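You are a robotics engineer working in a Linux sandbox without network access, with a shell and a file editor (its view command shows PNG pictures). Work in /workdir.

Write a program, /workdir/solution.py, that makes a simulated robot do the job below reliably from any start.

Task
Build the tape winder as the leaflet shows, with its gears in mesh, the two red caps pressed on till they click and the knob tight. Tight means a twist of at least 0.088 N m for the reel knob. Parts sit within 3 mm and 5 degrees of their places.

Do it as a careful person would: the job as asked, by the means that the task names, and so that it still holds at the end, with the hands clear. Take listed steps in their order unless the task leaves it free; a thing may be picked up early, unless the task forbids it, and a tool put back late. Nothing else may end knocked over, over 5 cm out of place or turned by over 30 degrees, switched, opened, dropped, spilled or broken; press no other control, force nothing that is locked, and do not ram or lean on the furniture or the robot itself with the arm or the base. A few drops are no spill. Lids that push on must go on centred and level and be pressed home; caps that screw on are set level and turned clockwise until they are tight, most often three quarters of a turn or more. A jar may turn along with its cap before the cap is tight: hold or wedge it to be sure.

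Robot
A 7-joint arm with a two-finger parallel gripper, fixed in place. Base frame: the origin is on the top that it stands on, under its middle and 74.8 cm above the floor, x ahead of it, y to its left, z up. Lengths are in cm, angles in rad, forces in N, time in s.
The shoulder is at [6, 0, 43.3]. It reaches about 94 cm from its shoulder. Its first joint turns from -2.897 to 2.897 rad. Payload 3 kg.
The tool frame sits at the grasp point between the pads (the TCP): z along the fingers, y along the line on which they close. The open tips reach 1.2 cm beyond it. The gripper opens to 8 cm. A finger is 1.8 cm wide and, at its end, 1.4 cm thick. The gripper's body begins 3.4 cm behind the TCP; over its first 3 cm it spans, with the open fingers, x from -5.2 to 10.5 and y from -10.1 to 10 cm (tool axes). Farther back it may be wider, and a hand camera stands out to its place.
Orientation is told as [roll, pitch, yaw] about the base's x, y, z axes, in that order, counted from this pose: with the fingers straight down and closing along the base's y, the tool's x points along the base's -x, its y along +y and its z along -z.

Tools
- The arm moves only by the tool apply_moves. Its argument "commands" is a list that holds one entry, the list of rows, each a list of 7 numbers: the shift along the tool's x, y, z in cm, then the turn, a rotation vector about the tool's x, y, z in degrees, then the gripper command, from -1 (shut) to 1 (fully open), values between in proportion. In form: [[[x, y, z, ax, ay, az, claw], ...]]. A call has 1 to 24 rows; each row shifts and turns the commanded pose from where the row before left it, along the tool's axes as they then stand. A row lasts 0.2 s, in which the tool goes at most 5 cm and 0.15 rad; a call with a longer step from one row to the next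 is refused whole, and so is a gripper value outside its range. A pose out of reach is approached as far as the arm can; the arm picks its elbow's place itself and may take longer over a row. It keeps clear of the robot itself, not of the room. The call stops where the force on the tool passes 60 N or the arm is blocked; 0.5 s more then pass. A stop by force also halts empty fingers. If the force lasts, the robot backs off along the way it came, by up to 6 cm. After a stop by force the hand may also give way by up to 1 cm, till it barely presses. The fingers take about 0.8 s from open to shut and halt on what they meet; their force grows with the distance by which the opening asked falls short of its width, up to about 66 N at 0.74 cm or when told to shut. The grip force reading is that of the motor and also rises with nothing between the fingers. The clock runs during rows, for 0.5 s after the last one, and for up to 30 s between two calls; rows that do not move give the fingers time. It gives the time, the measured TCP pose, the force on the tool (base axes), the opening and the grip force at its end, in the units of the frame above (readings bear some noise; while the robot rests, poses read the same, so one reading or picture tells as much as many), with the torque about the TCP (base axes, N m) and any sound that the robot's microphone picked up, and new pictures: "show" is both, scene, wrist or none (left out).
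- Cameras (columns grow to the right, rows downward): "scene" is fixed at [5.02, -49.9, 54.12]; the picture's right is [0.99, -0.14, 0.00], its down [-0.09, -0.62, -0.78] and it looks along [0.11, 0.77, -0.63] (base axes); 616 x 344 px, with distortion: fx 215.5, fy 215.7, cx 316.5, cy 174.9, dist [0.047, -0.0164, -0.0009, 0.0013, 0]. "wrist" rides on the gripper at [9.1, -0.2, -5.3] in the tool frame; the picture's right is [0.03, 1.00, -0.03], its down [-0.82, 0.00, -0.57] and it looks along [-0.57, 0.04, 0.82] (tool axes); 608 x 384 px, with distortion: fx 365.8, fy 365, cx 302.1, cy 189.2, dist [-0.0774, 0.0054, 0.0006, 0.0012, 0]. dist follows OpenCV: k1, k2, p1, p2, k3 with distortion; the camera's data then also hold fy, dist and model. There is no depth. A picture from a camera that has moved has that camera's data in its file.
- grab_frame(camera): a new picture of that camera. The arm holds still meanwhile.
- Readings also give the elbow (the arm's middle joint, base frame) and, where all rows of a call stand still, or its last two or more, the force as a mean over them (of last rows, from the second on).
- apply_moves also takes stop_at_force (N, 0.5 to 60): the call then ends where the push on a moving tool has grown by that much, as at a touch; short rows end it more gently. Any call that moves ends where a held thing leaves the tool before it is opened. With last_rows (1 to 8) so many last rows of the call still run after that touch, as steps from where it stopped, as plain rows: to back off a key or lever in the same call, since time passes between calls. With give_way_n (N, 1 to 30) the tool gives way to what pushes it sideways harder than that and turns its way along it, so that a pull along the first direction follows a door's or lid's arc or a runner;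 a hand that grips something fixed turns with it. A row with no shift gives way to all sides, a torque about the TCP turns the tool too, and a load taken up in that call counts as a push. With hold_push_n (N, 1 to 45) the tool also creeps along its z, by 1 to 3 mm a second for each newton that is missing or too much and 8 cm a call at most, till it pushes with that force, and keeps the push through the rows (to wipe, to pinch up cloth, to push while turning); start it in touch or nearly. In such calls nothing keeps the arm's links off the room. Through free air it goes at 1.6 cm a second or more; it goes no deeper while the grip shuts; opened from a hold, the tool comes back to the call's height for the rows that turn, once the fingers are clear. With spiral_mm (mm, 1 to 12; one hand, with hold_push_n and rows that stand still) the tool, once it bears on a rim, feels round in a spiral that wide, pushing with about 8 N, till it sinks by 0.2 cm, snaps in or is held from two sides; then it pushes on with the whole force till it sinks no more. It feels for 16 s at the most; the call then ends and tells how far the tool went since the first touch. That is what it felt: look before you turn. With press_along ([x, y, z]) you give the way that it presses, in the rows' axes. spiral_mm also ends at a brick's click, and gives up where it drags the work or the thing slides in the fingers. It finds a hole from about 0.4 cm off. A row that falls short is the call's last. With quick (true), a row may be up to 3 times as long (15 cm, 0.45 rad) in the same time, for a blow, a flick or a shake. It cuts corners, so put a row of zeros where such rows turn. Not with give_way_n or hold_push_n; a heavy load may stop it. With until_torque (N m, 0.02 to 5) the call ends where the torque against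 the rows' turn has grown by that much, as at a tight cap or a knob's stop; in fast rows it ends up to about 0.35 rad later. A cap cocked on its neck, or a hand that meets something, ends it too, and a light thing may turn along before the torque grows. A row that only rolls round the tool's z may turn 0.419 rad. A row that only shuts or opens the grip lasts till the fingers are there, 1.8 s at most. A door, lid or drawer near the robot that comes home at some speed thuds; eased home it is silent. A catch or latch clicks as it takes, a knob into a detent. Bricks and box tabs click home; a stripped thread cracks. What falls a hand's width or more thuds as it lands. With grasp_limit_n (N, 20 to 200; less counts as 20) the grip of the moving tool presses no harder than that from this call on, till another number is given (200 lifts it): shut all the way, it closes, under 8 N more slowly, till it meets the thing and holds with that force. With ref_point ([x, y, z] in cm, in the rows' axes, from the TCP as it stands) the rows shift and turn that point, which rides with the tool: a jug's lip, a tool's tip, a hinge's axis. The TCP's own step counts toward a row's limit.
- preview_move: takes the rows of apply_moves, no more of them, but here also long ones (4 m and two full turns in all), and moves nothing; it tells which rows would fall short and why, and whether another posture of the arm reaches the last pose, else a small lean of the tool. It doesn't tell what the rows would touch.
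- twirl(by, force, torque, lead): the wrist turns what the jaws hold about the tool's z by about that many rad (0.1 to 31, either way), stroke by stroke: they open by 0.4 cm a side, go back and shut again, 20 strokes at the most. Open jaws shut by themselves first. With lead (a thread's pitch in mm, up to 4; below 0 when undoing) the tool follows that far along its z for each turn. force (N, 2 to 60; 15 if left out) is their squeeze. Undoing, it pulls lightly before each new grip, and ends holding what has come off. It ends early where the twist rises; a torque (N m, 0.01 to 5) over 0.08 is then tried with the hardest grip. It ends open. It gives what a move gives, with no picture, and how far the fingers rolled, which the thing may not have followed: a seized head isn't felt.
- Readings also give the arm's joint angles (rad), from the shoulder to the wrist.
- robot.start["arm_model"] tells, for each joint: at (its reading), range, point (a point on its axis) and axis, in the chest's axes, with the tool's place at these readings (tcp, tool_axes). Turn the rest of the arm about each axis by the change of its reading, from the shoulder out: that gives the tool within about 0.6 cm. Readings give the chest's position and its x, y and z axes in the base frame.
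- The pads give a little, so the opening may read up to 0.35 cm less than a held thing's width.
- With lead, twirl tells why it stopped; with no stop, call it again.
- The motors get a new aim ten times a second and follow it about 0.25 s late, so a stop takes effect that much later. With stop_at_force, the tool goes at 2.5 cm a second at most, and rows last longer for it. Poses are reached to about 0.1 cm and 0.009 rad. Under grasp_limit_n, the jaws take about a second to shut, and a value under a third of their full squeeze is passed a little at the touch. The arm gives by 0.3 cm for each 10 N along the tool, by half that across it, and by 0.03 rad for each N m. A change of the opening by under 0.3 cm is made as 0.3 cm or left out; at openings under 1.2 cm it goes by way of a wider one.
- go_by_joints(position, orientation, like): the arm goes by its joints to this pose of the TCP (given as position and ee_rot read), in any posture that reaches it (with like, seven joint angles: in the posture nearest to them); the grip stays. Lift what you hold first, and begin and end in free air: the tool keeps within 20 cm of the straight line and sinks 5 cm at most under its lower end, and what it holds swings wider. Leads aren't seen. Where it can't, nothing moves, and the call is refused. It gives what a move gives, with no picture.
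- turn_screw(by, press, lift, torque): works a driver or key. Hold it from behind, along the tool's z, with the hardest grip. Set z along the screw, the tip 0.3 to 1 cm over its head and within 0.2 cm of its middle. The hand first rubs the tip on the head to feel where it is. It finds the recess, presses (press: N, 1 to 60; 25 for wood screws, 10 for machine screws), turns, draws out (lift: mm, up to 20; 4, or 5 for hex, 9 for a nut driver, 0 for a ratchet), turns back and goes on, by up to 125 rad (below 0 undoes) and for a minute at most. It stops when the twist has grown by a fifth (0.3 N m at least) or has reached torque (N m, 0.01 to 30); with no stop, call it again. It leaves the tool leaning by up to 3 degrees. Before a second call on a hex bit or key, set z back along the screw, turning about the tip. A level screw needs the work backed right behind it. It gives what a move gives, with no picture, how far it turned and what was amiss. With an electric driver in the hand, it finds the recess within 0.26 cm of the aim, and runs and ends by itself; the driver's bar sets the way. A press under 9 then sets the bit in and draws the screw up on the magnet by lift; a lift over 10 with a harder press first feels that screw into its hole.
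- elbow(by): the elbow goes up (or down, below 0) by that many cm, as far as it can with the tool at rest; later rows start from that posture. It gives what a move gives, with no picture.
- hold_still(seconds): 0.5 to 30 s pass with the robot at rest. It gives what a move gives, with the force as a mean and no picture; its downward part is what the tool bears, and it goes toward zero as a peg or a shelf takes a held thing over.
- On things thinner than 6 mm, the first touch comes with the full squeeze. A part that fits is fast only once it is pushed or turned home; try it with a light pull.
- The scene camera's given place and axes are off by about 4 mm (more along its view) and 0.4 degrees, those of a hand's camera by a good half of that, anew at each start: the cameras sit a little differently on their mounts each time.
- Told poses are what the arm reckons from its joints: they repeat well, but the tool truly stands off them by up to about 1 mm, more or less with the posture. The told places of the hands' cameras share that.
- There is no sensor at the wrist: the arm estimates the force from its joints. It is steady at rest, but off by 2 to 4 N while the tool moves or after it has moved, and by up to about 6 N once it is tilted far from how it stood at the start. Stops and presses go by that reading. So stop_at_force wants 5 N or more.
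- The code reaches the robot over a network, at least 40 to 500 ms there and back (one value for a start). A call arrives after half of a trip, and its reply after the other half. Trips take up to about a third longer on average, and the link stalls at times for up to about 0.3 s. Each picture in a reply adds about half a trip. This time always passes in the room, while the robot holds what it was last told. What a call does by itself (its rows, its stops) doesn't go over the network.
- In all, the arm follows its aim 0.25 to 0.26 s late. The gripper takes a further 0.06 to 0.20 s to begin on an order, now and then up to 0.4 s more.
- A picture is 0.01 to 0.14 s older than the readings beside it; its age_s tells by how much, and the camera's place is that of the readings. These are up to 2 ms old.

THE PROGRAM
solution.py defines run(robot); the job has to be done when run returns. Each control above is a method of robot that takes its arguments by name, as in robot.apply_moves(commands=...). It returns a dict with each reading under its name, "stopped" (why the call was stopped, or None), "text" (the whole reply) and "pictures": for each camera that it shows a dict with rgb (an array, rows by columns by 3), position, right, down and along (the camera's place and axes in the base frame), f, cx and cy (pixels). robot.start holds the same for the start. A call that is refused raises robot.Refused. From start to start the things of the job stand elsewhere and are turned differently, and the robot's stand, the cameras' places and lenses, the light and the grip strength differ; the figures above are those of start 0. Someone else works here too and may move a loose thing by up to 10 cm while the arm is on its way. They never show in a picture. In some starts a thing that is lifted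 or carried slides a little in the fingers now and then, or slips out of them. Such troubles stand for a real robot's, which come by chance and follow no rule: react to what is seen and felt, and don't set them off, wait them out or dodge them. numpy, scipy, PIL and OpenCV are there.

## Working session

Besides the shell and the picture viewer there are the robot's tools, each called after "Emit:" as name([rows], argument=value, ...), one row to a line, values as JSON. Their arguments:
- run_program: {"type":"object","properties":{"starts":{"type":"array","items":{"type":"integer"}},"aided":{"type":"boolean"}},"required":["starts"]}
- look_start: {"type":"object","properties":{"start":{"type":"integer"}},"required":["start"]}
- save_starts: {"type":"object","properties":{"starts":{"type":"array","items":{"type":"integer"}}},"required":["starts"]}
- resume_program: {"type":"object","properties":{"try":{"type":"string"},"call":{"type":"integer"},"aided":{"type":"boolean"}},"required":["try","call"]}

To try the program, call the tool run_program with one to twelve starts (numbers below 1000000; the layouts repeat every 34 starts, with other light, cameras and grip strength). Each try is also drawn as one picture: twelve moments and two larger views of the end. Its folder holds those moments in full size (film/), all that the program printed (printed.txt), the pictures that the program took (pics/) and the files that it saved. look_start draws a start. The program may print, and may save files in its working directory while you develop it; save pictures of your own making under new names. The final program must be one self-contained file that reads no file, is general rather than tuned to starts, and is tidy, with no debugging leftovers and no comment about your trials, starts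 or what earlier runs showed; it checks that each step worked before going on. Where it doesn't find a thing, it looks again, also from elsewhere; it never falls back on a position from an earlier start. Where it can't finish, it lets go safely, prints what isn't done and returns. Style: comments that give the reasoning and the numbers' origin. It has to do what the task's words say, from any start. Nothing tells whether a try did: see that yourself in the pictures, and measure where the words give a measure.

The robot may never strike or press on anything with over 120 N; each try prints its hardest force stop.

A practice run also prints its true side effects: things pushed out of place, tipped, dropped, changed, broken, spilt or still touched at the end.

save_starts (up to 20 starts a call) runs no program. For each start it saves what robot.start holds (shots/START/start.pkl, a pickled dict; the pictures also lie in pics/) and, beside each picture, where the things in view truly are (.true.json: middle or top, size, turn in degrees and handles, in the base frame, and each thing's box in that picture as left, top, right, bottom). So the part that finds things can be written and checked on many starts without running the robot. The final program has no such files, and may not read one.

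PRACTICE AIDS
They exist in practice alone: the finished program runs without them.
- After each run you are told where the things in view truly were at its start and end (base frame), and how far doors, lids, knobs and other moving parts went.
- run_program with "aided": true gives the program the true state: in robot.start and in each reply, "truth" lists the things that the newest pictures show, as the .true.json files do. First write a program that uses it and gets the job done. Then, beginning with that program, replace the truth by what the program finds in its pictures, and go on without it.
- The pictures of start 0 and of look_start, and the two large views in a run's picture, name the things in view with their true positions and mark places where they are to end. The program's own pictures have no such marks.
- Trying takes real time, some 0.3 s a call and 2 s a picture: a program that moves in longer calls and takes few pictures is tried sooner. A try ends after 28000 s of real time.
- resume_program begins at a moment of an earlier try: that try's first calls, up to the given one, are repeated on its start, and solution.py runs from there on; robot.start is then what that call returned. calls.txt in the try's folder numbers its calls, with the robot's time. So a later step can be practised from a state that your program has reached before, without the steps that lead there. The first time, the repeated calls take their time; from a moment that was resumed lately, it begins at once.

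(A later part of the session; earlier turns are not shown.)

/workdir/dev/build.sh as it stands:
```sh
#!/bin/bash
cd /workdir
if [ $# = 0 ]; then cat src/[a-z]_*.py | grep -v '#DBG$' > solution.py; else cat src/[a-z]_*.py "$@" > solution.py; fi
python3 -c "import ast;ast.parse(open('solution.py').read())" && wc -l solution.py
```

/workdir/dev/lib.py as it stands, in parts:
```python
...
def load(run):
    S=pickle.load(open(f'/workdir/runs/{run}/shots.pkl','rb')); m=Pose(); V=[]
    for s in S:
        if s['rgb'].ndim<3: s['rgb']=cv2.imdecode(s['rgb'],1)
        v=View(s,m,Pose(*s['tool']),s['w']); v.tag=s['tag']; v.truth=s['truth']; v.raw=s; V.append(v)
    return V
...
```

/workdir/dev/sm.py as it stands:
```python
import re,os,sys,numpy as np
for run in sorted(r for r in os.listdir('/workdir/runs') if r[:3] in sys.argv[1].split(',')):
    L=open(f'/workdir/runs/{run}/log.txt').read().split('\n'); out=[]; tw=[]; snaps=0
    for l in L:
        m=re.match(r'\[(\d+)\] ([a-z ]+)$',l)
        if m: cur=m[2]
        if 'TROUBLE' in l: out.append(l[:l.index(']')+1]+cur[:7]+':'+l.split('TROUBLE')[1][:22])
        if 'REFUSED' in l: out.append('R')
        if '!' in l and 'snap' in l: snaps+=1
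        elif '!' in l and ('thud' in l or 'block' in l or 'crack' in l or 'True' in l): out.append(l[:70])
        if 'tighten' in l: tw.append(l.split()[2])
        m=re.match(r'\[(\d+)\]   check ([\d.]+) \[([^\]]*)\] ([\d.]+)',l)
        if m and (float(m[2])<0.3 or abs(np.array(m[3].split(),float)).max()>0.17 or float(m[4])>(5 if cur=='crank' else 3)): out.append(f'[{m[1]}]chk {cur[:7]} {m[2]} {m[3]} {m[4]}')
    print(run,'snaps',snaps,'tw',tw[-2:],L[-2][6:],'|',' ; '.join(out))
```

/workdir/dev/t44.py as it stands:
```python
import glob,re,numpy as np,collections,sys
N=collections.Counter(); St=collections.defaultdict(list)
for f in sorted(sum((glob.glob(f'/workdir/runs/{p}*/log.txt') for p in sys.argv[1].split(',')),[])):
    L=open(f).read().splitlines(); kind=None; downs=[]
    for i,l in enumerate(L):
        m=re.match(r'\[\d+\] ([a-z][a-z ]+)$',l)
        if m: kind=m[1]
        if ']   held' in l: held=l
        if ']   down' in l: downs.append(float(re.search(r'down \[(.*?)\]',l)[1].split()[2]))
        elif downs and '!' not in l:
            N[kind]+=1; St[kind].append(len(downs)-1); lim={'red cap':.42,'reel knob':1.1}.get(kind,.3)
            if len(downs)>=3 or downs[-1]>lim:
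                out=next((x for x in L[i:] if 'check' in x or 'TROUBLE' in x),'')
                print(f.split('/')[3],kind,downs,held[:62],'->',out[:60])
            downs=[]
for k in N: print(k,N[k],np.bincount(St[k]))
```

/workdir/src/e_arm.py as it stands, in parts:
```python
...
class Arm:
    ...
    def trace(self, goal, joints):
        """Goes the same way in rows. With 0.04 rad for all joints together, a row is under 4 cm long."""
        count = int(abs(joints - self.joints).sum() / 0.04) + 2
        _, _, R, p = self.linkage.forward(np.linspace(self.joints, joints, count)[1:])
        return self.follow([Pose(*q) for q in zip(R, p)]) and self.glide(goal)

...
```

Emit:
run_program(starts=[207,215,219,222,223,225,227,233,236,251,282,337])

```text
start 207: the program ran to its end; ended at 980 s after 465 calls; force stops 0; side effects: none; picture: runs/035_start207/film.png
truly, at the start (base frame, cm): large gear middle [16.6, -26.4, 2.2], turned -59.0 degrees; idler gear middle [17.3, -57.2, 1.1], turned -155.0 degrees; reel gear middle [36.5, -52.7, 2.5], turned -167.0 degrees; crank middle [5.7, -37.6, 2.3], turned 145.0 degrees; lower flange middle [51.4, -60.2, 1.4], turned 115.0 degrees; label tape coil middle [48.2, -52.5, 1.1], turned -19.0 degrees; upper flange middle [21.2, -65.4, 1.1], turned -148.0 degrees; guide roller middle [40.3, -64.4, 1.7], turned -169.0 degrees; spindle cap middle [8.9, -48.1, 0.4], turned 7.0 degrees; spindle cap middle [22.9, -50.8, 1.2], turned -38.0 degrees; reel knob middle [15.1, -44.0, 1.3], turned 111.0 degrees; winder base middle [27.7, -39.3, 4.3], turned -57.0 degrees; work board middle [23.7, -41.8, 0.2], turned -57.0 degrees; leaflet middle [52.0, -23.3, 13.8], turned -69.0 degrees
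truly, at the end (base frame, cm): large gear middle [24.8, -34.5, 3.7], turned -55.0 degrees; idler gear middle [26.8, -37.6, 2.6], turned 13.0 degrees; crank middle [24.1, -33.5, 6.0], turned -55.0 degrees; lower flange middle [28.4, -40.0, 5.2], turned 124.0 degrees; upper flange middle [28.3, -40.0, 6.5], turned -150.0 degrees; guide roller middle [30.4, -46.0, 5.2], turned 176.0 degrees; spindle cap middle [24.7, -34.4, 5.9], turned 97.0 degrees; reel knob middle [28.3, -40.0, 7.9], turned -146.0 degrees; winder base middle [27.9, -39.3, 4.3], turned -57.0 degrees; work board middle [23.7, -41.8, 0.2], turned -57.0 degrees; leaflet middle [52.0, -23.3, 13.8], turned -69.0 degrees
reel gear: it no longer lies where it was seen
The winder is built.

start 215: the program ran to its end; ended at 982 s after 528 calls; force stops 0; side effects: none; picture: runs/035_start215/film.png
truly, at the start (base frame, cm): large gear middle [33.6, 8.6, 1.8], turned 141.0 degrees; idler gear middle [21.7, 14.3, 0.5], turned 87.0 degrees; reel gear middle [78.8, 6.1, 2.1], turned -72.0 degrees; crank middle [53.8, 0.7, 1.9], turned 150.0 degrees; lower flange middle [78.7, 29.8, 0.9], turned 150.0 degrees; label tape coil middle [80.7, 21.7, 0.7], turned -4.0 degrees; upper flange middle [64.7, 15.5, 0.7], turned 137.0 degrees; guide roller middle [70.0, 5.0, 1.2], turned -101.0 degrees; spindle cap middle [66.3, 4.7, 0.7], turned -177.0 degrees; spindle cap middle [43.6, -1.1, 0.7], turned 58.0 degrees; reel knob middle [54.0, 5.9, 0.8], turned -165.0 degrees; leaflet middle [41.9, 38.1, 13.1], turned 12.0 degrees; winder base middle [49.0, 16.6, 4.1], turned 10.0 degrees; work board middle [49.8, 12.0, -0.4], turned 10.0 degrees
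truly, at the end (base frame, cm): large gear middle [42.7, 15.5, 3.5], turned 101.0 degrees; idler gear middle [46.9, 16.2, 2.2], turned -125.0 degrees; reel gear middle [50.0, 16.7, 3.8], turned -79.0 degrees; crank middle [41.5, 15.2, 6.0], turned 11.0 degrees; lower flange middle [50.0, 16.8, 5.1], turned 101.0 degrees; label tape coil middle [50.1, 16.8, 5.2], turned -7.0 degrees; upper flange middle [50.0, 16.7, 6.6], turned 106.0 degrees; guide roller middle [57.1, 16.3, 5.1], turned -116.0 degrees; spindle cap middle [42.7, 15.5, 5.9], turned 168.0 degrees; reel knob middle [50.0, 16.7, 8.1], turned -173.0 degrees; winder base middle [49.1, 16.5, 4.1], turned 10.0 degrees; work board middle [49.8, 12.0, -0.4], turned 10.0 degrees; leaflet middle [41.9, 38.1, 13.1], turned 12.0 degrees
The winder is built.

start 219: the program ran to its end; ended at 1060 s after 610 calls; force stops 0; side effects: none; picture: runs/035_start219/film.png
truly, at the start (base frame, cm): large gear middle [29.2, -10.1, 2.1], turned 139.0 degrees; idler gear middle [53.4, -37.0, 0.8], turned -109.0 degrees; reel gear middle [47.4, -46.7, 2.4], turned -55.0 degrees; crank middle [20.9, -13.4, 2.2], turned 105.0 degrees; lower flange middle [47.3, -58.1, 1.2], turned -3.0 degrees; label tape coil middle [57.9, -45.7, 1.0], turned -65.0 degrees; upper flange middle [69.5, -44.8, 1.0], turned 44.0 degrees; guide roller middle [18.3, -25.8, 1.5], turned 149.0 degrees; spindle cap middle [34.2, -44.9, 0.9], turned 161.0 degrees; spindle cap middle [26.4, -31.4, 0.9], turned 80.0 degrees; reel knob middle [31.1, -35.6, 1.0], turned 38.0 degrees; work board middle [38.7, -31.4, -0.1], turned -49.0 degrees; winder base middle [42.3, -28.2, 4.4], turned -49.0 degrees
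truly, at the end (base frame, cm): large gear middle [38.1, -23.3, 3.8], turned 130.0 degrees; idler gear middle [40.9, -26.5, 2.5], turned 86.0 degrees; crank middle [37.3, -22.3, 6.3], turned -50.0 degrees; lower flange middle [43.0, -28.9, 5.4], turned -47.0 degrees; upper flange middle [43.0, -28.9, 6.9], turned 13.0 degrees; guide roller middle [46.3, -35.2, 5.4], turned 144.0 degrees; spindle cap middle [38.1, -23.3, 6.2], turned 146.0 degrees; spindle cap middle [40.9, -26.5, 3.7], turned 65.0 degrees; reel knob middle [43.0, -28.9, 8.4], turned 136.0 degrees; winder base middle [42.4, -28.2, 4.4], turned -49.0 degrees; work board middle [38.7, -31.4, -0.1], turned -49.0 degrees; leaflet middle [57.3, -12.3, 12.4], turned -50.0 degrees
tape coil: it has slipped between the fingers
The winder is built.

start 222: the program ran to its end; ended at 993 s after 526 calls; force stops 0; side effects: none; picture: runs/035_start222/film.png
truly, at the start (base frame, cm): large gear middle [26.6, -6.0, 2.6], turned -32.0 degrees; idler gear middle [18.4, -26.7, 1.4], turned 83.0 degrees; reel gear middle [42.2, -38.6, 2.9], turned -106.0 degrees; crank middle [18.9, -8.6, 2.7], turned -179.0 degrees; lower flange middle [67.2, -35.3, 1.7], turned 79.0 degrees; label tape coil middle [57.3, -51.6, 1.5], turned -25.0 degrees; upper flange middle [49.3, -42.0, 1.5], turned 136.0 degrees; guide roller middle [48.7, -34.9, 2.0], turned -132.0 degrees; spindle cap middle [23.0, -15.1, 1.5], turned -176.0 degrees; spindle cap middle [33.7, -25.5, 1.5], turned -118.0 degrees; reel knob middle [25.0, -29.7, 1.6], turned 65.0 degrees; winder base middle [41.2, -19.8, 4.8], turned -33.0 degrees; work board middle [38.5, -23.9, 0.4], turned -33.0 degrees; leaflet middle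 [60.5, -5.9, 13.3], turned -32.0 degrees
truly, at the end (base frame, cm): large gear middle [35.9, -16.4, 4.2], turned -33.0 degrees; idler gear middle [39.4, -18.7, 3.0], turned -79.0 degrees; crank middle [34.8, -15.7, 6.8], turned -33.0 degrees; lower flange middle [41.9, -20.4, 5.8], turned 56.0 degrees; label tape coil middle [41.9, -20.4, 6.0], turned -26.0 degrees; upper flange middle [42.0, -20.4, 7.4], turned 136.0 degrees; guide roller middle [46.8, -25.6, 5.9], turned -134.0 degrees; spindle cap middle [35.9, -16.4, 6.7], turned 147.0 degrees; spindle cap middle [39.3, -18.6, 4.3], turned -179.0 degrees; reel knob middle [42.0, -20.4, 8.9], turned -4.0 degrees; winder base middle [41.2, -19.9, 4.8], turned -34.0 degrees; work board middle [38.5, -23.9, 0.4], turned -34.0 degrees; leaflet middle [60.5, -5.9, 13.3], turned -32.0 degrees
lower flange: it slipped out of the fingers
The winder is built.

start 223: the program ran to its end; ended at 1097 s after 485 calls; force stops 0; side effects: none; picture: runs/035_start223/film.png
truly, at the start (base frame, cm): large gear middle [21.3, 31.9, 2.0], turned -145.0 degrees; idler gear middle [41.8, 18.7, 0.6], turned 29.0 degrees; reel gear middle [51.4, 46.5, 2.3], turned 72.0 degrees; crank middle [14.5, 25.3, 2.1], turned -110.0 degrees; lower flange middle [58.4, 34.1, 1.2], turned 150.0 degrees; label tape coil middle [70.9, 44.7, 0.8], turned -116.0 degrees; upper flange middle [52.9, 62.0, 1.0], turned -25.0 degrees; guide roller middle [49.1, 28.1, 1.4], turned 59.0 degrees; spindle cap middle [42.2, 23.4, 0.9], turned 138.0 degrees; reel knob middle [44.6, 32.7, 1.0], turned -15.0 degrees; work board middle [38.8, 34.9, -0.1], turned 35.0 degrees; winder base middle [36.1, 38.8, 4.1],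 turned 35.0 degrees
truly, at the end (base frame, cm): large gear middle [31.2, 35.4, 3.5], turned 36.0 degrees; idler gear middle [34.4, 37.7, 2.4], turned 107.0 degrees; crank middle [30.2, 34.7, 6.0], turned 36.0 degrees; lower flange middle [36.9, 39.3, 5.1], turned 124.0 degrees; upper flange middle [36.9, 39.3, 6.5], turned -35.0 degrees; guide roller middle [43.1, 41.8, 5.1], turned 46.0 degrees; spindle cap middle [31.2, 35.4, 5.9], turned -4.0 degrees; reel knob middle [36.9, 39.4, 7.9], turned 123.0 degrees; winder base middle [36.1, 38.8, 4.1], turned 35.0 degrees; work board middle [38.9, 34.9, -0.1], turned 35.0 degrees; leaflet middle [19.9, 55.6, 13.6], turned 36.0 degrees
The winder is built.

start 225: the program ran to its end; ended at 1078 s after 490 calls; force stops 0; side effects: none; picture: runs/035_start225/film.png
truly, at the start (base frame, cm): large gear middle [27.7, -24.2, 2.2], turned 121.0 degrees; idler gear middle [20.6, -15.7, 1.0], turned 59.0 degrees; reel gear middle [48.2, -56.6, 2.5], turned 75.0 degrees; crank middle [14.5, -40.0, 2.3], turned -71.0 degrees; lower flange middle [27.8, -54.7, 1.4], turned 39.0 degrees; label tape coil middle [50.1, -68.5, 0.3], turned -177.0 degrees; upper flange middle [30.7, -66.1, 1.2], turned 18.0 degrees; guide roller middle [19.5, -24.0, 1.6], turned -74.0 degrees; spindle cap middle [17.2, -31.1, 1.1], turned 44.0 degrees; spindle cap middle [23.8, -41.3, 1.1], turned 111.0 degrees; reel knob middle [24.0, -48.8, 1.2], turned -54.0 degrees; leaflet middle [57.8, -28.5, 12.5], turned -51.0 degrees; winder base middle [33.4, -39.2, 4.4], turned -59.0 degrees; work board middle [29.2, -41.8, 0.1], turned -59.0 degrees
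truly, at the end (base frame, cm): large gear middle [30.1, -34.0, 3.8], turned 122.0 degrees; idler gear middle [32.2, -37.4, 2.6], turned -163.0 degrees; crank middle [29.4, -32.9, 6.3], turned -57.0 degrees; lower flange middle [33.8, -40.1, 5.4], turned 30.0 degrees; upper flange middle [33.8, -40.0, 6.9], turned 18.0 degrees; guide roller middle [35.9, -46.6, 5.4], turned -114.0 degrees; spindle cap middle [30.1, -33.9, 6.2], turned 43.0 degrees; reel knob middle [33.8, -40.0, 8.3], turned 62.0 degrees; winder base middle [33.3, -39.2, 4.4], turned -59.0 degrees; work board middle [29.2, -41.8, 0.1], turned -59.0 degrees; leaflet middle [57.8, -28.5, 12.5], turned -51.0 degrees
The winder is built.

start 227: the program ran to its end; ended at 1167 s after 560 calls; force stops 0; side effects: none; picture: runs/035_start227/film.png
truly, at the start (base frame, cm): large gear middle [38.1, 19.7, 2.4], turned -171.0 degrees; idler gear middle [28.3, 12.3, 1.2], turned -105.0 degrees; reel gear middle [70.0, 23.2, 2.7], turned -135.0 degrees; crank middle [47.6, -2.2, 2.5], turned -86.0 degrees; lower flange middle [81.1, 5.7, 1.6], turned 21.0 degrees; label tape coil middle [82.2, 34.3, 1.3], turned -71.0 degrees; upper flange middle [88.4, 18.6, 1.1], turned -152.0 degrees; guide roller middle [38.9, 9.5, 1.8], turned 141.0 degrees; spindle cap middle [40.5, -0.4, 1.3], turned 147.0 degrees; spindle cap middle [62.5, 4.8, 1.3], turned 153.0 degrees; reel knob middle [46.1, 9.6, 1.4], turned -122.0 degrees; work board middle [55.4, 14.5, 0.3], turned 9.0 degrees; winder base middle [54.6, 19.4, 4.7], turned 9.0 degrees; leaflet middle [41.2, 38.6, 12.3], turned 8.0 degrees
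truly, at the end (base frame, cm): large gear middle [48.5, 18.4, 4.1], turned -172.0 degrees; idler gear middle [52.5, 19.1, 2.8], turned 55.0 degrees; crank middle [47.2, 18.2, 6.6], turned 8.0 degrees; lower flange middle [55.6, 19.5, 5.6], turned 10.0 degrees; label tape coil middle [55.7, 19.5, 5.8], turned -50.0 degrees; upper flange middle [55.5, 19.5, 7.1], turned -89.0 degrees; guide roller middle [62.5, 19.0, 5.7], turned 110.0 degrees; spindle cap middle [48.4, 18.4, 6.5], turned 147.0 degrees; spindle cap middle [52.5, 19.1, 4.0], turned 138.0 degrees; reel knob middle [55.5, 19.5, 8.6], turned -40.0 degrees; winder base middle [54.6, 19.4, 4.7], turned 9.0 degrees; work board middle [55.4, 14.6, 0.3], turned 9.0 degrees; leaflet middle [41.2, 38.6, 12.3], turned 8.0 degrees
idler gear: the fingers didn't get down round it
upper flange: it slipped out of the fingers
The winder is built.

start 233: the program ran to its end; ended at 859 s after 452 calls; force stops 0; side effects: none; picture: runs/035_start233/film.png
truly, at the start (base frame, cm): large gear middle [21.7, -22.8, 1.9], turned -110.0 degrees; idler gear middle [30.1, -7.5, 0.7], turned 138.0 degrees; reel gear middle [37.7, -35.4, 2.2], turned 6.0 degrees; crank middle [19.8, -6.5, 2.0], turned -62.0 degrees; lower flange middle [45.0, -39.8, 1.0], turned -68.0 degrees; label tape coil middle [60.5, -38.2, 0.8], turned -35.0 degrees; upper flange middle [68.4, -32.9, 0.8], turned 63.0 degrees; guide roller middle [63.6, -43.1, 1.3], turned 13.0 degrees; spindle cap middle [28.1, -25.7, 0.8], turned -11.0 degrees; spindle cap middle [44.5, -34.6, 0.8], turned 161.0 degrees; reel knob middle [35.5, -24.7, 0.9], turned -67.0 degrees; work board middle [40.7, -21.3, -0.3], turned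 -35.0 degrees; winder base middle [43.5, -17.4, 4.1], turned -35.0 degrees
truly, at the end (base frame, cm): large gear middle [38.3, -13.7, 3.5], turned -125.0 degrees; idler gear middle [41.7, -16.1, 2.3], turned -81.0 degrees; reel gear middle [44.2, -18.0, 3.8], turned -35.0 degrees; crank middle [37.3, -13.0, 6.1], turned -35.0 degrees; lower flange middle [44.2, -18.0, 5.1], turned -35.0 degrees; label tape coil middle [44.3, -18.0, 5.2], turned -50.0 degrees; upper flange middle [44.2, -18.0, 6.6], turned 33.0 degrees; guide roller middle [48.8, -23.3, 5.2], turned -2.0 degrees; spindle cap middle [38.3, -13.7, 6.0], turned -12.0 degrees; spindle cap middle [41.7, -16.1, 3.5], turned -163.0 degrees; reel knob middle [44.2, -17.9, 8.1], turned -140.0 degrees; winder base middle [43.4, -17.4, 4.1], turned -35.0 degrees; work board middle [40.7, -21.3, -0.3], turned -35.0 degrees; leaflet middle [57.8, -0.9, 12.9], turned -35.0 degrees
The winder is built.

start 236: the program ran to its end; ended at 1094 s after 558 calls; force stops 0; side effects: none; picture: runs/035_start236/film.png
truly, at the start (base frame, cm): large gear middle [23.7, -28.3, 2.5], turned 122.0 degrees; idler gear middle [12.0, -50.9, 1.2], turned -127.0 degrees; reel gear middle [38.7, -72.9, 2.8], turned 93.0 degrees; crank middle [14.5, -25.1, 2.6], turned -28.0 degrees; lower flange middle [33.4, -58.5, 1.6], turned 115.0 degrees; label tape coil middle [26.3, -68.4, 1.4], turned 148.0 degrees; upper flange middle [49.0, -66.8, 1.4], turned -123.0 degrees; guide roller middle [21.9, -61.9, 1.9], turned 44.0 degrees; spindle cap middle [11.7, -38.1, 1.3], turned -118.0 degrees; spindle cap middle [18.1, -52.7, 1.3], turned -77.0 degrees; reel knob middle [19.8, -44.6, 1.4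], turned -90.0 degrees; winder base middle [29.7, -43.2, 4.9], turned -58.0 degrees; work board middle [25.6, -45.7, 0.3], turned -58.0 degrees; leaflet middle [52.8, -37.6, 12.8], turned -58.0 degrees
truly, at the end (base frame, cm): large gear middle [26.1, -37.6, 4.2], turned 123.0 degrees; idler gear middle [28.4, -41.3, 2.9], turned 47.0 degrees; crank middle [25.4, -36.5, 6.9], turned -57.0 degrees; lower flange middle [30.2, -44.0, 5.9], turned 122.0 degrees; upper flange middle [30.2, -44.1, 7.5], turned -105.0 degrees; guide roller middle [32.6, -51.0, 5.9], turned 44.0 degrees; spindle cap middle [26.1, -37.6, 6.8], turned -103.0 degrees; reel knob middle [30.2, -44.1, 9.1], turned -34.0 degrees; winder base middle [29.7, -43.2, 4.9], turned -58.0 degrees; work board middle [25.7, -45.8, 0.3], turned -58.0 degrees; leaflet middle [52.8, -37.6, 12.8], turned -58.0 degrees
crank: it no longer lies where it was seen
The winder is built.

start 251: the program ran to its end; ended at 867 s after 455 calls; force stops 0; side effects: none; picture: runs/035_start251/film.png
truly, at the start (base frame, cm): large gear middle [30.7, 20.2, 1.9], turned 2.0 degrees; idler gear middle [39.2, 1.6, 0.6], turned 151.0 degrees; reel gear middle [48.3, 3.5, 2.2], turned 104.0 degrees; crank middle [27.3, 13.0, 2.0], turned 56.0 degrees; lower flange middle [74.5, 9.3, 1.0], turned -84.0 degrees; label tape coil middle [66.2, 22.2, 0.8], turned -16.0 degrees; upper flange middle [76.6, 30.4, 0.8], turned -89.0 degrees; guide roller middle [58.5, 8.5, 1.3], turned -95.0 degrees; spindle cap middle [33.3, 9.5, 0.7], turned 121.0 degrees; spindle cap middle [59.9, 12.8, 0.7], turned 13.0 degrees; reel knob middle [42.6, 12.4, 0.9], turned 134.0 degrees; leaflet middle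 [42.8, 50.2, 13.4], turned 6.0 degrees; winder base middle [49.7, 22.6, 4.2], turned 10.0 degrees; work board middle [50.6, 17.9, -0.3], turned 10.0 degrees
truly, at the end (base frame, cm): large gear middle [43.5, 21.4, 3.6], turned -77.0 degrees; idler gear middle [47.6, 22.2, 2.3], turned -38.0 degrees; reel gear middle [50.8, 22.7, 3.9], turned 99.0 degrees; crank middle [42.2, 21.1, 6.2], turned 13.0 degrees; lower flange middle [50.9, 22.7, 5.2], turned -82.0 degrees; label tape coil middle [50.8, 22.7, 5.3], turned -49.0 degrees; upper flange middle [50.8, 22.7, 6.8], turned -119.0 degrees; guide roller middle [58.0, 22.3, 5.3], turned -112.0 degrees; spindle cap middle [43.4, 21.4, 6.1], turned 90.0 degrees; spindle cap middle [47.6, 22.2, 3.6], turned -32.0 degrees; reel knob middle [50.8, 22.7, 8.3], turned 91.0 degrees; winder base middle [49.9, 22.6, 4.2], turned 10.0 degrees; work board middle [50.6, 18.0, -0.3], turned 10.0 degrees; leaflet middle [42.8, 50.2, 13.4], turned 6.0 degrees
The winder is built.

start 282: the program ran to its end; ended at 934 s after 491 calls; force stops 0; side effects: none; picture: runs/035_start282/film.png
truly, at the start (base frame, cm): large gear middle [33.0, -13.1, 2.4], turned 131.0 degrees; idler gear middle [28.2, -9.6, 1.2], turned 105.0 degrees; reel gear middle [60.9, -50.4, 2.6], turned 166.0 degrees; crank middle [26.8, -18.9, 2.5], turned -38.0 degrees; lower flange middle [55.4, -57.1, 1.6], turned 4.0 degrees; label tape coil middle [57.4, -46.4, 1.4], turned 138.0 degrees; upper flange middle [20.8, -33.4, 1.2], turned -32.0 degrees; guide roller middle [47.2, -57.1, 1.8], turned -88.0 degrees; spindle cap middle [48.7, -39.4, 1.3], turned -131.0 degrees; spindle cap middle [27.4, -26.7, 1.3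], turned 57.0 degrees; reel knob middle [32.6, -41.1, 1.4], turned -161.0 degrees; work board middle [37.9, -30.5, 0.3], turned -49.0 degrees; winder base middle [41.5, -27.4, 4.4], turned -49.0 degrees
truly, at the end (base frame, cm): large gear middle [37.7, -23.0, 3.9], turned 130.0 degrees; idler gear middle [40.2, -25.9, 2.7], turned -63.0 degrees; crank middle [37.0, -22.1, 6.2], turned -50.0 degrees; lower flange middle [42.1, -28.2, 5.3], turned -49.0 degrees; upper flange middle [42.1, -28.1, 6.7], turned -33.0 degrees; guide roller middle [45.0, -33.9, 5.4], turned -105.0 degrees; spindle cap middle [40.2, -25.9, 3.8], turned -161.0 degrees; spindle cap middle [37.7, -23.0, 6.1], turned 28.0 degrees; reel knob middle [42.1, -28.1, 8.1], turned -106.0 degrees; winder base middle [41.5, -27.5, 4.4], turned -49.0 degrees; work board middle [37.9, -30.5, 0.3], turned -49.0 degrees; leaflet middle [66.9, -14.5, 12.3], turned -68.0 degrees
reel knob: the fingers didn't close on it
The winder is built.

start 337: the program ran to its end; ended at 860 s after 469 calls; force stops 0; side effects: none; picture: runs/035_start337/film.png
truly, at the start (base frame, cm): large gear middle [38.3, -14.4, 1.6], turned 72.0 degrees; idler gear middle [28.9, -19.0, 0.5], turned 78.0 degrees; reel gear middle [72.8, -34.3, 1.9], turned 167.0 degrees; crank middle [34.1, -36.5, 1.7], turned -157.0 degrees; lower flange middle [65.9, -55.9, 0.8], turned -29.0 degrees; label tape coil middle [68.9, -38.1, 0.6], turned 171.0 degrees; upper flange middle [58.7, -42.2, 0.6], turned -169.0 degrees; guide roller middle [30.4, -33.7, 1.0], turned -5.0 degrees; spindle cap middle [36.9, -39.9, 0.6], turned 144.0 degrees; spindle cap middle [39.2, -38.8, 0.6], turned -162.0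 degrees; reel knob middle [43.6, -43.0, 0.7], turned 94.0 degrees; work board middle [46.7, -30.0, -0.4], turned -37.0 degrees
truly, at the end (base frame, cm): large gear middle [44.8, -22.9, 3.1], turned 54.0 degrees; idler gear middle [47.8, -25.2, 2.0], turned -112.0 degrees; crank middle [43.9, -22.3, 5.4], turned -36.0 degrees; lower flange middle [50.1, -26.9, 4.5], turned -36.0 degrees; label tape coil middle [50.1, -26.9, 4.6], turned 156.0 degrees; upper flange middle [50.1, -26.8, 5.9], turned 178.0 degrees; guide roller middle [54.2, -31.7, 4.6], turned 1.0 degrees; spindle cap middle [44.8, -22.9, 5.3], turned 144.0 degrees; spindle cap middle [47.8, -25.1, 3.1], turned 168.0 degrees; reel knob middle [50.1, -26.8, 7.2], turned -33.0 degrees; winder base middle [49.4, -26.3, 3.6], turned -37.0 degrees; work board middle [46.7, -30.0, -0.4], turned -37.0 degrees; leaflet middle [58.3, -0.9, 13.2], turned -27.0 degrees
large gear: it slipped out of the fingers
The winder is built.
```

```bash
cd /workdir/dev && python3 sm.py 035 | cut -c1-220; python3 t44.py 035 | head -12 | cut -c1-200; grep -h "!" ../runs/035_*/log.txt | grep -v snap | cut -c1-170 | sed 's/^\[[0-9]*\]//' | sed 's/\[.*//' | sort | uniq -c | sort -rn | head -12
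```

```text
035_start207 snaps 2 tw ['0.230', '0.302'] real 1626.257 cpu 164.878 | R ; [69]reel ge: it no longer lies whe
035_start215 snaps 2 tw ['0.349', '0.330'] real 1720.437 cpu 167.986 | 
035_start219 snaps 2 tw ['0.320', '0.391'] real 1801.212 cpu 200.917 | R ; R ; R ; R ; R ; R ; R ; R ; R ; R ; R ; R ; R ; R ; R ; R ; R ; R ; R ; R ; R ; R ; R ; R ; R ; R ; R ; R ; R ; R ; R ; R ; R ; R ; R ; R ; R ; R
035_start222 snaps 2 tw ['0.509', '0.341'] real 1669.310 cpu 211.441 | R ; [183]chk red cap 0.540 -0.04 -0.    0.27 1.050 ; [338]lower f: it slipped out of the
035_start223 snaps 2 tw ['0.491', '0.461'] real 1868.590 cpu 263.894 | 
035_start225 snaps 2 tw ['0.270', '0.320'] real 1672.166 cpu 161.216 | [244]chk crank 0.317 -0.01  0.07  0.21 2.577
035_start227 snaps 2 tw ['0.689', '0.569'] real 1944.224 cpu 245.872 | [96]idler g: the fingers didn't ge ; [409]upper f: it slipped out of the ; R ; R
035_start233 snaps 2 tw ['0.360', '0.750'] real 1398.604 cpu 145.460 | [163]chk red cap 0.689 -0.05  0.02  0.2  0.436
035_start236 snaps 2 tw ['0.490', '0.240'] real 1963.708 cpu 250.176 | [242]crank: it no longer lies whe
035_start251 snaps 2 tw ['0.371', '0.451'] real 1637.451 cpu 165.302 | [238]chk crank 0.371 -0.15 -0.01  0.24 2.732 ; [279]chk red cap 0.602 -0.18  0.    0.14 1.347
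035_start282 snaps 2 tw ['0.350', '0.619'] real 1574.477 cpu 161.110 | [391]reel kn: the fingers didn't cl
035_start337 snaps 2 tw ['0.263', '0.692'] real 1558.375 cpu 187.398 | [40]large g: it slipped out of the
035_start337 lower flange [1.08, 0.7, 0.22] [320]   held 0.698 [0.03 0.02 0.  ] [-0.02  0.1  -0.22] 2.110 -> [332]   check 0.736 [-0.01  0.02  0.04] 0.055
large gear 12 [11  1]
reel gear 12 [11  1]
idler gear 12 [12]
red cap 24 [19  5]
guide roller 12 [9 3]
crank 12 [10  2]
lower flange 12 [9 2 1]
tape coil 12 [11  1]
upper flange 12 [7 5]
reel knob 12 [12]
     12     ! twirl None the twist at the wrist rose to the torque asked for False 
      2     ! apply_moves None stopped in row 3: the held thing left the tool; the commanded pose is now the measured one False 
      1     ! go_by_joints None the held thing left the tool; the commanded pose is now the measured one False 
      1     ! apply_moves None stopped in row 2: the held thing left the tool; the commanded pose is now the measured one False 
```

```bash
cd /workdir && grep -c REFUSED runs/035_start219/log.txt; awk '/tape coil$/,/upper flange$/' runs/035_start219/log.txt | grep -v gently | cut -c1-170 | uniq -c | head -50; grep REFUSED runs/035_start219/log.txt | cut -c1-200 | uniq -c | head; awk '/idler gear$/,/TROUBLE/' runs/035_start227/log.txt | cut -c1-200; grep "stock.*idler" runs/035_start227/log.txt
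```

```text
109
      1 [312] tape coil
      1 [317]   close 0.783 [ 57.87 -45.73   1.08] [-0.05 -0.03  0.08] 0.204 detour 0.000
      1 [328]   grip [-0.04 -0.04  0.03] -0.001 1.000
      1 [329]   mount gaps 0.095 1.238 0.050
      1 [335]   held 0.073 [-0.01  0.09  0.12] [-0.    2.87 -0.02] 4.980
      1 [335] TROUBLE it has slipped between the fingers 4.980
      1 [341]   put down [ 38.44 -44.94   1.06] 0.088
      1 [341] tape coil
      1 [355]   base 0.483 1 [-0.02  0.08 -0.02] [-0.05  0.04  0.01]
      1 [355]   gear -1.601 0.550
      1 [355]   gear -0.010 0.176
      1 [355]   stock  tape coil 0.741 [ 51.99 -37.29   1.09] 0.229
      1 [355]   stock  upper flange 0.856 [ 69.65 -44.78   0.87] 0.695
      1 [355]   stock  reel knob 0.473 [ 31.14 -35.56   1.04] 0.214
      1 [360]   close 0.747 [ 52.   -37.32   1.04] [ 0.   -0.03 -0.05] 0.193 detour 0.000
      1 [375]   grip [0.02 0.01 0.01] -0.091 1.100
      1 [376]   mount gaps 0.115 1.260 0.050
      1 [383]   held 0.310 [-0.08  0.02 -0.27] [ 0.12 -2.77  0.5 ] 4.900
      1 [383]   base 0.546 1 [ 0.06 -0.08 -0.1 ] [-0.13 -0.07 -0.03]
      1 [383]   gear -1.453 0.773
      1 [383]   gear -0.010 0.043
      1 [386]   over [-0.   -0.02  0.26]
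      1 [388]   down [ 0.07 -0.03 -0.09] [-3.1 -0.8  5.6] 4.900 0.400
      1 [393]   base 0.454 1 [ 0.   -0.   -0.09] [-0.09 -0.1   0.02]
      1 [393]   gear -1.493 0.705
      1 [393]   gear -0.010 0.086
      1 [393]   check 0.752 [-0.05  0.05  0.08] 0.251
      1 [393] upper flange
      1 [206] REFUSED go_by_joints it found no way there; nothing moved
      1 [207] REFUSED go_by_joints it found no way there; nothing moved
      1 [208] REFUSED go_by_joints it found no way there; nothing moved
      1 [209] REFUSED go_by_joints it found no way there; nothing moved
      1 [210] REFUSED go_by_joints it found no way there; nothing moved
    104 [211] REFUSED go_by_joints it found no way there; nothing moved
[84] idler gear
[91]   close 0.744 [28.35 12.3   1.26] [-0.01 -0.01  0.04] 0.073 detour 0.000
[96] TROUBLE the fingers didn't get down round it 4.780
[98] idler gear
[112]   base 0.500 1 [-0.   -0.03  0.03] [0.11 0.02 0.14]
[112]   gear -0.091 0.511
[112]   gear 0.537 0.438
[112]   stock  idler gear 0.588 [32.44 11.31  1.29] 0.071
[112]   stock  red cap 0.634 [40.59 -0.45  1.35] 0.030
[112]   stock  guide roller 0.629 [38.98  9.49  1.87] 0.297
[112]   stock  red cap 0.781 [62.54  4.88  1.26] 0.040
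[112]   stock  lower flange 0.819 [81.1   5.79  1.58] 0.483
[112]   stock  tape coil 0.647 [82.31 34.47  1.27] 21.081
[112]   stock  upper flange 0.737 [88.46 18.67  1.05] 11.066
[112]   stock  crank 0.462 [47.72 -2.13  2.55] 1.517
[112]   stock  reel knob 0.467 [46.2   9.63  1.49] 0.335
[118]   close 0.697 [32.41 11.41  1.19] [-0.03  0.1  -0.1 ] 0.241 detour 0.000
[124]   grip [ 0.03  0.07 -0.01] -0.076 34.800
[125]   mount gaps 0.872 0.456 3.091
[136]   held 0.419 [0.06 0.02 0.2 ] [ 0.06 -0.06 -0.07] 3.350
[136]   base 0.449 1 [-0.03 -0.02 -0.07] [-0.06  0.13 -0.2 ]
[136]   gear 0.006 0.650
[136]   gear 0.624 0.480
[139]   over [-0.02  0.01  0.18]
[140]   down [-0.02 -0.03  0.09] [0.8 0.8 2.5] 3.340 33.800
[146]   base 0.414 1 [-0.01 -0.   -0.08] [-0.09  0.02  0.12]
[146]   gear -0.102 0.636
[146]   gear 0.519 0.509
[146]   check 0.724 [ 0.01 -0.02  0.08] 0.167
[146] red cap
[153]   close 0.795 [62.56  4.87  1.25] [ 0.02 -0.02 -0.  ] 0.249 detour 0.000
[159]   grip [ 0.02  0.04 -0.04] -0.086 34.400
[160]   mount gaps 0.190 0.201 0.050
[171]   held 0.490 [ 0.02  0.01 -0.04] [-0.01 -1.36 -0.01] 1.430
[171]   base 0.509 1 [ 0.09  0.04 -0.07] [ 0.03 -0.14 -0.09]
[171]   gear -0.035 0.626
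[171]   gear 0.639 0.507
[174]   over [ 0.03 -0.04  0.27]
[175]   down [ 0.04 -0.03  0.64] [0.7 0.3 3.2] 1.430 33.700
[176]   down [ 0.02 -0.01  0.23] [-1.6  3.   6.6] 1.430 34.200
[181]   press [ 0.07 -0.01  0.41] [-0.2  0.6  4. ] []
[182]   press [ 0.03 -0.03  0.39] [-1.8  1.4  7.3] []
[183]   press [ 0.04 -0.03  0.38] [-2.7  1.1 12.1] []
[184]   press [ 0.04 -0.04  0.36] [-4.5  0.3 17.2] []
[185]    ! apply_moves snap None False [52.6  19.06  5.88]
[185]   press [ 0.05 -0.06  0.28] [-3.8  0.4 20.3] ['snap']
[191]   base 0.494 1 [ 0.09  0.02 -0.13] [ 0.05 -0.11  0.04]
[191]   gear -0.002 0.611
[191]   gear 0.485 0.522
[191]   check 0.671 [-0.08  0.    0.11] 1.386
[191] guide roller
[196]   close 0.768 [38.94  9.51  1.86] [-0.04  0.02 -0.01] 0.298 detour 0.000
[202]   grip [ 0.02 -0.01  0.01] -0.143 33.400
[203]   mount gaps 0.822 1.826 0.051
[210]   held 0.611 [ 0.02 -0.03  0.01] [-0.03 -0.12  0.02] 2.080
[210]   base 0.465 1 [-0.07 -0.04 -0.1 ] [0.06 0.07 0.01]
[210]   gear -0.002 0.000
[210]   gear 0.448 0.515
[213]   over [0.   0.01 0.16]
[214]   down [-0.05 -0.01  2.71] [ 0.8 -0.7  1.3] 2.080 33.900
[215]   down [-0.03  0.    0.12] [-3.7 -0.4  7.5] 2.080 34.100
[220]   base 0.406 1 [-0.01  0.02 -0.06] [-0.   -0.1  -0.04]
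[220]   gear -0.002 0.000
[220]   gear 0.529 0.532
[220]   check 0.554 [-0.01  0.01  0.08] 0.707
[220] crank
[227]   close 0.504 [47.68 -2.14  2.46] [-0.04 -0.01 -0.1 ] 1.106 detour 0.000
[233]   grip [ 0.01  0.03 -0.02] -0.088 37.200
[234]   mount gaps 0.722 1.998 3.084
[240]   held 0.535 [-0.02 -0.02 -0.02] [-0.11 -0.79 -1.39] 2.640
[240]   base 0.478 1 [-0.1  -0.03 -0.1 ] [-0.1   0.08  0.11]
[240]   gear -0.118 0.657
[240]   gear 0.506 0.529
[243]   over [0.02 0.06 0.22]
[244]   down [-0.02  0.03  0.09] [-0.1 -1.2 -0.2] 2.640 37.300
[250]   base 0.448 1 [ 0.02 -0.03 -0.11] [-0.11  0.06  0.01]
[250]   gear -1.570 0.630
[250]   gear 0.484 0.527
[250]   check 0.511 [ 0.03 -0.01  0.14] 4.019
[250] red cap
[257]   close 0.788 [40.59 -0.4   1.27] [-0.01  0.05 -0.08] 0.258 detour 0.000
[263]   grip [0.07 0.   0.01] -0.076 33.900
[264]   mount gaps 0.040 2.404 0.050
[271]   held 0.385 [ 0.    0.01 -0.04] [-0.   -0.57 -0.  ] 1.440
[271]   base 0.420 1 [ 0.02  0.08 -0.05] [ 0.05 -0.02 -0.04]
[271]   gear -1.664 0.605
[271]   gear 0.392 0.518
[274]   over [ 0.03 -0.03  0.16]
[275]   down [ 0.02 -0.01  0.24] [ 1.  -0.8  3.1] 1.440 33.400
[280]   press [-0.05 -0.02  0.4 ] [0.9 0.7 0.6] []
[281]   press [ 0.   -0.    0.38] [-0.9 -0.2  5.3] []
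[282]   press [0.03 0.01 0.33] [-3.3 -1.3 10.9] []
[283]   press [ 0.04 -0.    0.32] [-5.1 -2.  16.4] []
[284]   press [0.05 0.01 0.3 ] [-6.9 -2.7 21.8] []
[285]    ! apply_moves snap None False [48.47 18.48  8.32]
[285]   press [0.02 0.02 0.27] [-8.3 -2.8 23.8] ['snap']
[289]   base 0.447 1 [ 0.02  0.01 -0.06] [ 0.02 -0.04  0.12]
[289]   gear -1.740 0.605
[289]   gear 0.277 0.534
[289]   check 0.537 [0.   0.01 0.15] 0.770
[289] lower flange
[295]   close 0.804 [81.09  5.76  1.63] [-0.02 -0.03  0.06] 0.238 detour 0.000
[301]   grip [-0.01  0.04  0.01] -0.085 35.900
[302]   mount gaps 0.669 1.286 0.024
[308]   held 0.500 [-0.03  0.04  0.03] [0.12 0.3  0.27] 2.340
[308]   base 0.631 1 [ 0.07 -0.02 -0.1 ] [ 0.04 -0.12 -0.21]
[308]   gear -1.503 0.666
[308]   gear 0.531 0.491
[311]   over [0.   0.01 0.2 ]
[313]   down [ 0.03 -0.01  0.11] [ 0.8 -0.3  1.8] 2.340 35.700
[319]   base 0.539 1 [-0.  -0.  -0.1] [ 0.02 -0.16  0.05]
[319]   gear -1.517 0.648
[319]   gear 0.531 0.037
[319]   check 0.697 [ 0.   -0.04  0.15] 0.215
[319] tape coil
[324]   close 0.805 [82.25 34.37  1.39] [-0.06 -0.1   0.12] 21.062 detour 0.617
[331]   close 0.778 [82.26 34.36  1.35] [ 0.01 -0.01 -0.04] 20.011 detour 0.500
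[338]   gently 0.060 0.090 0.000
[340]   gently 0.030 -0.010 0.100
[342]   gently 0.000 -0.010 0.000
[344]   gently -0.030 -0.010 0.100
[346]   gently -0.060 -0.010 0.000
[348]   gently -0.090 -0.100 1.300
[348]   grip [-0.04  0.06 -0.07] -0.100 1.300
[356]   put down [68.37  9.62  1.38] 0.338
[363]   close 0.685 [68.44  9.63  1.47] [0.08 0.01 0.05] 0.614 detour 0.000
[370]   gently 0.060 0.090 0.000
[372]   gently 0.030 0.010 0.100
[374]   gently 0.000 0.010 0.000
[376]   gently -0.030 0.010 0.100
[378]   gently -0.060 -0.070 0.500
[378]   grip [-0.04 -0.01  0.07] -0.070 0.500
[379]   mount gaps 0.029 1.299 0.050
[385]   held 0.279 [-0.06  0.09 -0.23] [ 0.01 -0.76  0.02] 4.780
[385]   base 0.607 1 [ 0.01  0.   -0.11] [ 0.02 -0.16  0.01]
[385]   gear -1.521 0.667
[385]   gear 0.531 0.019
[388]   over [0.01 0.01 0.2 ]
[390]   down [ 0.02  0.02 -0.01] [1.9 0.9 2.5] 4.760 0.300
[395]   base 0.508 1 [ 0.08 -0.   -0.13] [-0.01 -0.05 -0.14]
[395]   gear -1.428 0.652
[395]   gear 0.531 0.054
[395]   check 0.800 [-0.1  -0.02  0.13] 0.173
[395] upper flange
[401]   close 0.887 [88.47 18.63  1.11] [ 0.01 -0.04  0.05] 11.081 detour 0.500
[407]   grip [ 0.03 -0.01  0.02] -0.121 35.200
[409]    ! apply_moves None stopped in row 3: the held thing left the tool; the commanded pose is now the measured one False [87.03 18.37 11.4 ]
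[409] TROUBLE it slipped out of the fingers 0.000
[25]   stock  idler gear 0.627 [28.36 12.31  1.23] 0.286
[112]   stock  idler gear 0.588 [32.44 11.31  1.29] 0.071
```

```bash
cd /workdir; sed -n '/\] crank$/,/\] red cap$/p' runs/035_start219/log.txt | cut -c1-130 | uniq -c | head -16; python3 - <<'E'
import pickle,numpy as np
np.set_printoptions(precision=2,suppress=True,linewidth=200)
T=pickle.load(open('runs/035_start219/trace.pkl','rb'))
for n,name,d in T:
    if 202<=n<=216: print(n,name[:5],np.array(d['position']),np.array(d['ee_rot']),np.array(d['joint angles']),d['time_s'])
E
```

```text
      1 [191] crank
      1 [198]   close 0.522 [ 20.93 -13.44   2.1 ] [-0.01  0.02 -0.01] 0.191 detour 0.594
      1 [204]   grip [0.03 0.01 0.02] -0.036 34.900
      1 [206] REFUSED go_by_joints it found no way there; nothing moved
      1 [207] REFUSED go_by_joints it found no way there; nothing moved
      1 [208] REFUSED go_by_joints it found no way there; nothing moved
      1 [209] REFUSED go_by_joints it found no way there; nothing moved
      1 [210] REFUSED go_by_joints it found no way there; nothing moved
    104 [211] REFUSED go_by_joints it found no way there; nothing moved
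      1 [216]   put down [ 26.77 -28.6    2.12] 0.051
      1 [222]   close 0.515 [ 26.72 -28.63   2.08] [-0.05 -0.03 -0.04] 0.353 detour 0.000
      1 [228]   grip [ 0.02  0.04 -0.  ] -0.087 35.300
      1 [229]   mount gaps 0.709 1.818 3.085
      1 [236]   held 0.491 [-0.02  0.    0.08] [ 0.08 -0.75 -1.42] 2.720
      1 [236]   base 0.373 1 [-0.04  0.04 -0.08] [0.01 0.13 0.04]
      1 [236]   gear -0.318 0.595
202 apply [ 21.5  -15.25   3.93] [-0.    0.2   0.19] [-0.87  0.76  0.4   2.84  1.04 -0.48 -1.69] 372.3
203 apply [ 21.41 -15.24   3.37] [0.   0.19 0.2 ] [-0.89  0.79  0.4   2.84  0.99 -0.5  -1.67] 373.7
204 apply [ 21.37 -15.28   3.33] [0.   0.19 0.2 ] [-0.89  0.79  0.4   2.84  0.99 -0.5  -1.67] 375.4
205 apply [ 21.92 -15.19   6.19] [0.  0.2 0.2] [-0.8   0.64  0.4   2.86  1.2  -0.38 -1.78] 376.8
206 apply [ 21.9  -15.13  10.82] [-0.    0.2   0.19] [-0.87  0.49  0.52  2.8   1.78 -0.35 -2.34] 379.2
207 apply [ 21.97 -15.11  13.42] [0.  0.2 0.2] [-1.05  0.45  0.68  2.77  2.   -0.43 -2.61] 380.8
208 apply [ 21.96 -15.16  16.38] [0.  0.2 0.2] [-1.24  0.38  0.84  2.75  2.19 -0.5  -2.82] 382.4
209 apply [ 21.99 -15.08  21.33] [0.  0.2 0.2] [-1.54  0.24  1.1   2.72  2.5  -0.58 -3.18] 384.2
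210 apply [ 24.15 -17.18  21.41] [0.  0.2 0.2] [-1.09  0.22  0.58  2.59  2.67 -0.58 -3.42] 385.9
211 apply [ 17.35 -23.18  21.37] [0.  0.2 0.2] [-1.55  0.21  0.75  2.63  2.51 -0.56 -3.57] 388.1
212 go_by [ 27.48 -30.28   8.85] [0.   0.2  0.35] [-1.07  0.73  0.38  2.21  2.19 -0.53 -3.37] 437.9
213 apply [ 27.48 -30.34   3.8 ] [0.   0.2  0.35] [-0.98  0.85  0.29  2.16  2.1  -0.46 -3.25] 442.1
214 apply [ 27.5  -30.35   3.35] [0.   0.2  0.35] [-0.97  0.86  0.29  2.15  2.09 -0.46 -3.24] 443.8
215 apply [ 27.5  -30.36   3.27] [0.   0.2  0.35] [-0.97  0.87  0.29  2.15  2.09 -0.46 -3.24] 445.2
216 apply [ 27.94 -30.18   5.62] [0.   0.2  0.35] [-1.02  0.81  0.34  2.17  2.12 -0.5  -3.28] 446.5
```

```bash
cd /workdir && dev/build.sh && python3 dev/unused.py && diff dev/solution_033.py solution.py; grep -n -i "DBG\|truth\|open(\|pickle\| log(\|show(\|trial\|earlier run" solution.py; md5sum solution.py
```

```text
1785 solution.py
unused def run
1601,1602c1601
<         stirred, at first by little: once the spindle is in its bore, it drags the base along.
<         A part that binds half way down drops home when the fingers let it go."""
---
>         stirred, at first by little: once the spindle is in its bore, it drags the base along."""
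1604a1604
>         home = tool.p[2] + SHORT.get(step.kind, 0.3)
1609c1609
<             if arm.pose.p[2] - tool.p[2] < SHORT.get(step.kind, 0.3) or arm.opening < 0.6:
---
>             if arm.pose.p[2] < home or arm.opening < 0.6:
1612,1613c1612,1617
<         if not self.is_threaded(step, room.held.at(arm.pose @ room.held.pose)):
<             arm.glide(arm.aim.shifted(1.4 * Z), CREEP)
---
>         # A part that binds half way down drops home when the fingers let it go. The roller doesn't
>         # bind: if it stops short, it stands on its post and has only slid up between the pads.
>         if (not self.is_threaded(step, room.held.at(arm.pose @ room.held.pose))
>                 or step.kind is ROLLER and arm.pose.p[2] > home):
>             sunk = max(0, tool.p[2] + self.tip_height(step) - arm.aim.p[2])
>             arm.glide(arm.aim.shifted((sunk + 1.4) * Z), CREEP)
5a48a0b7cfaefdd6b6350b5f8fa4a91a  solution.py
```

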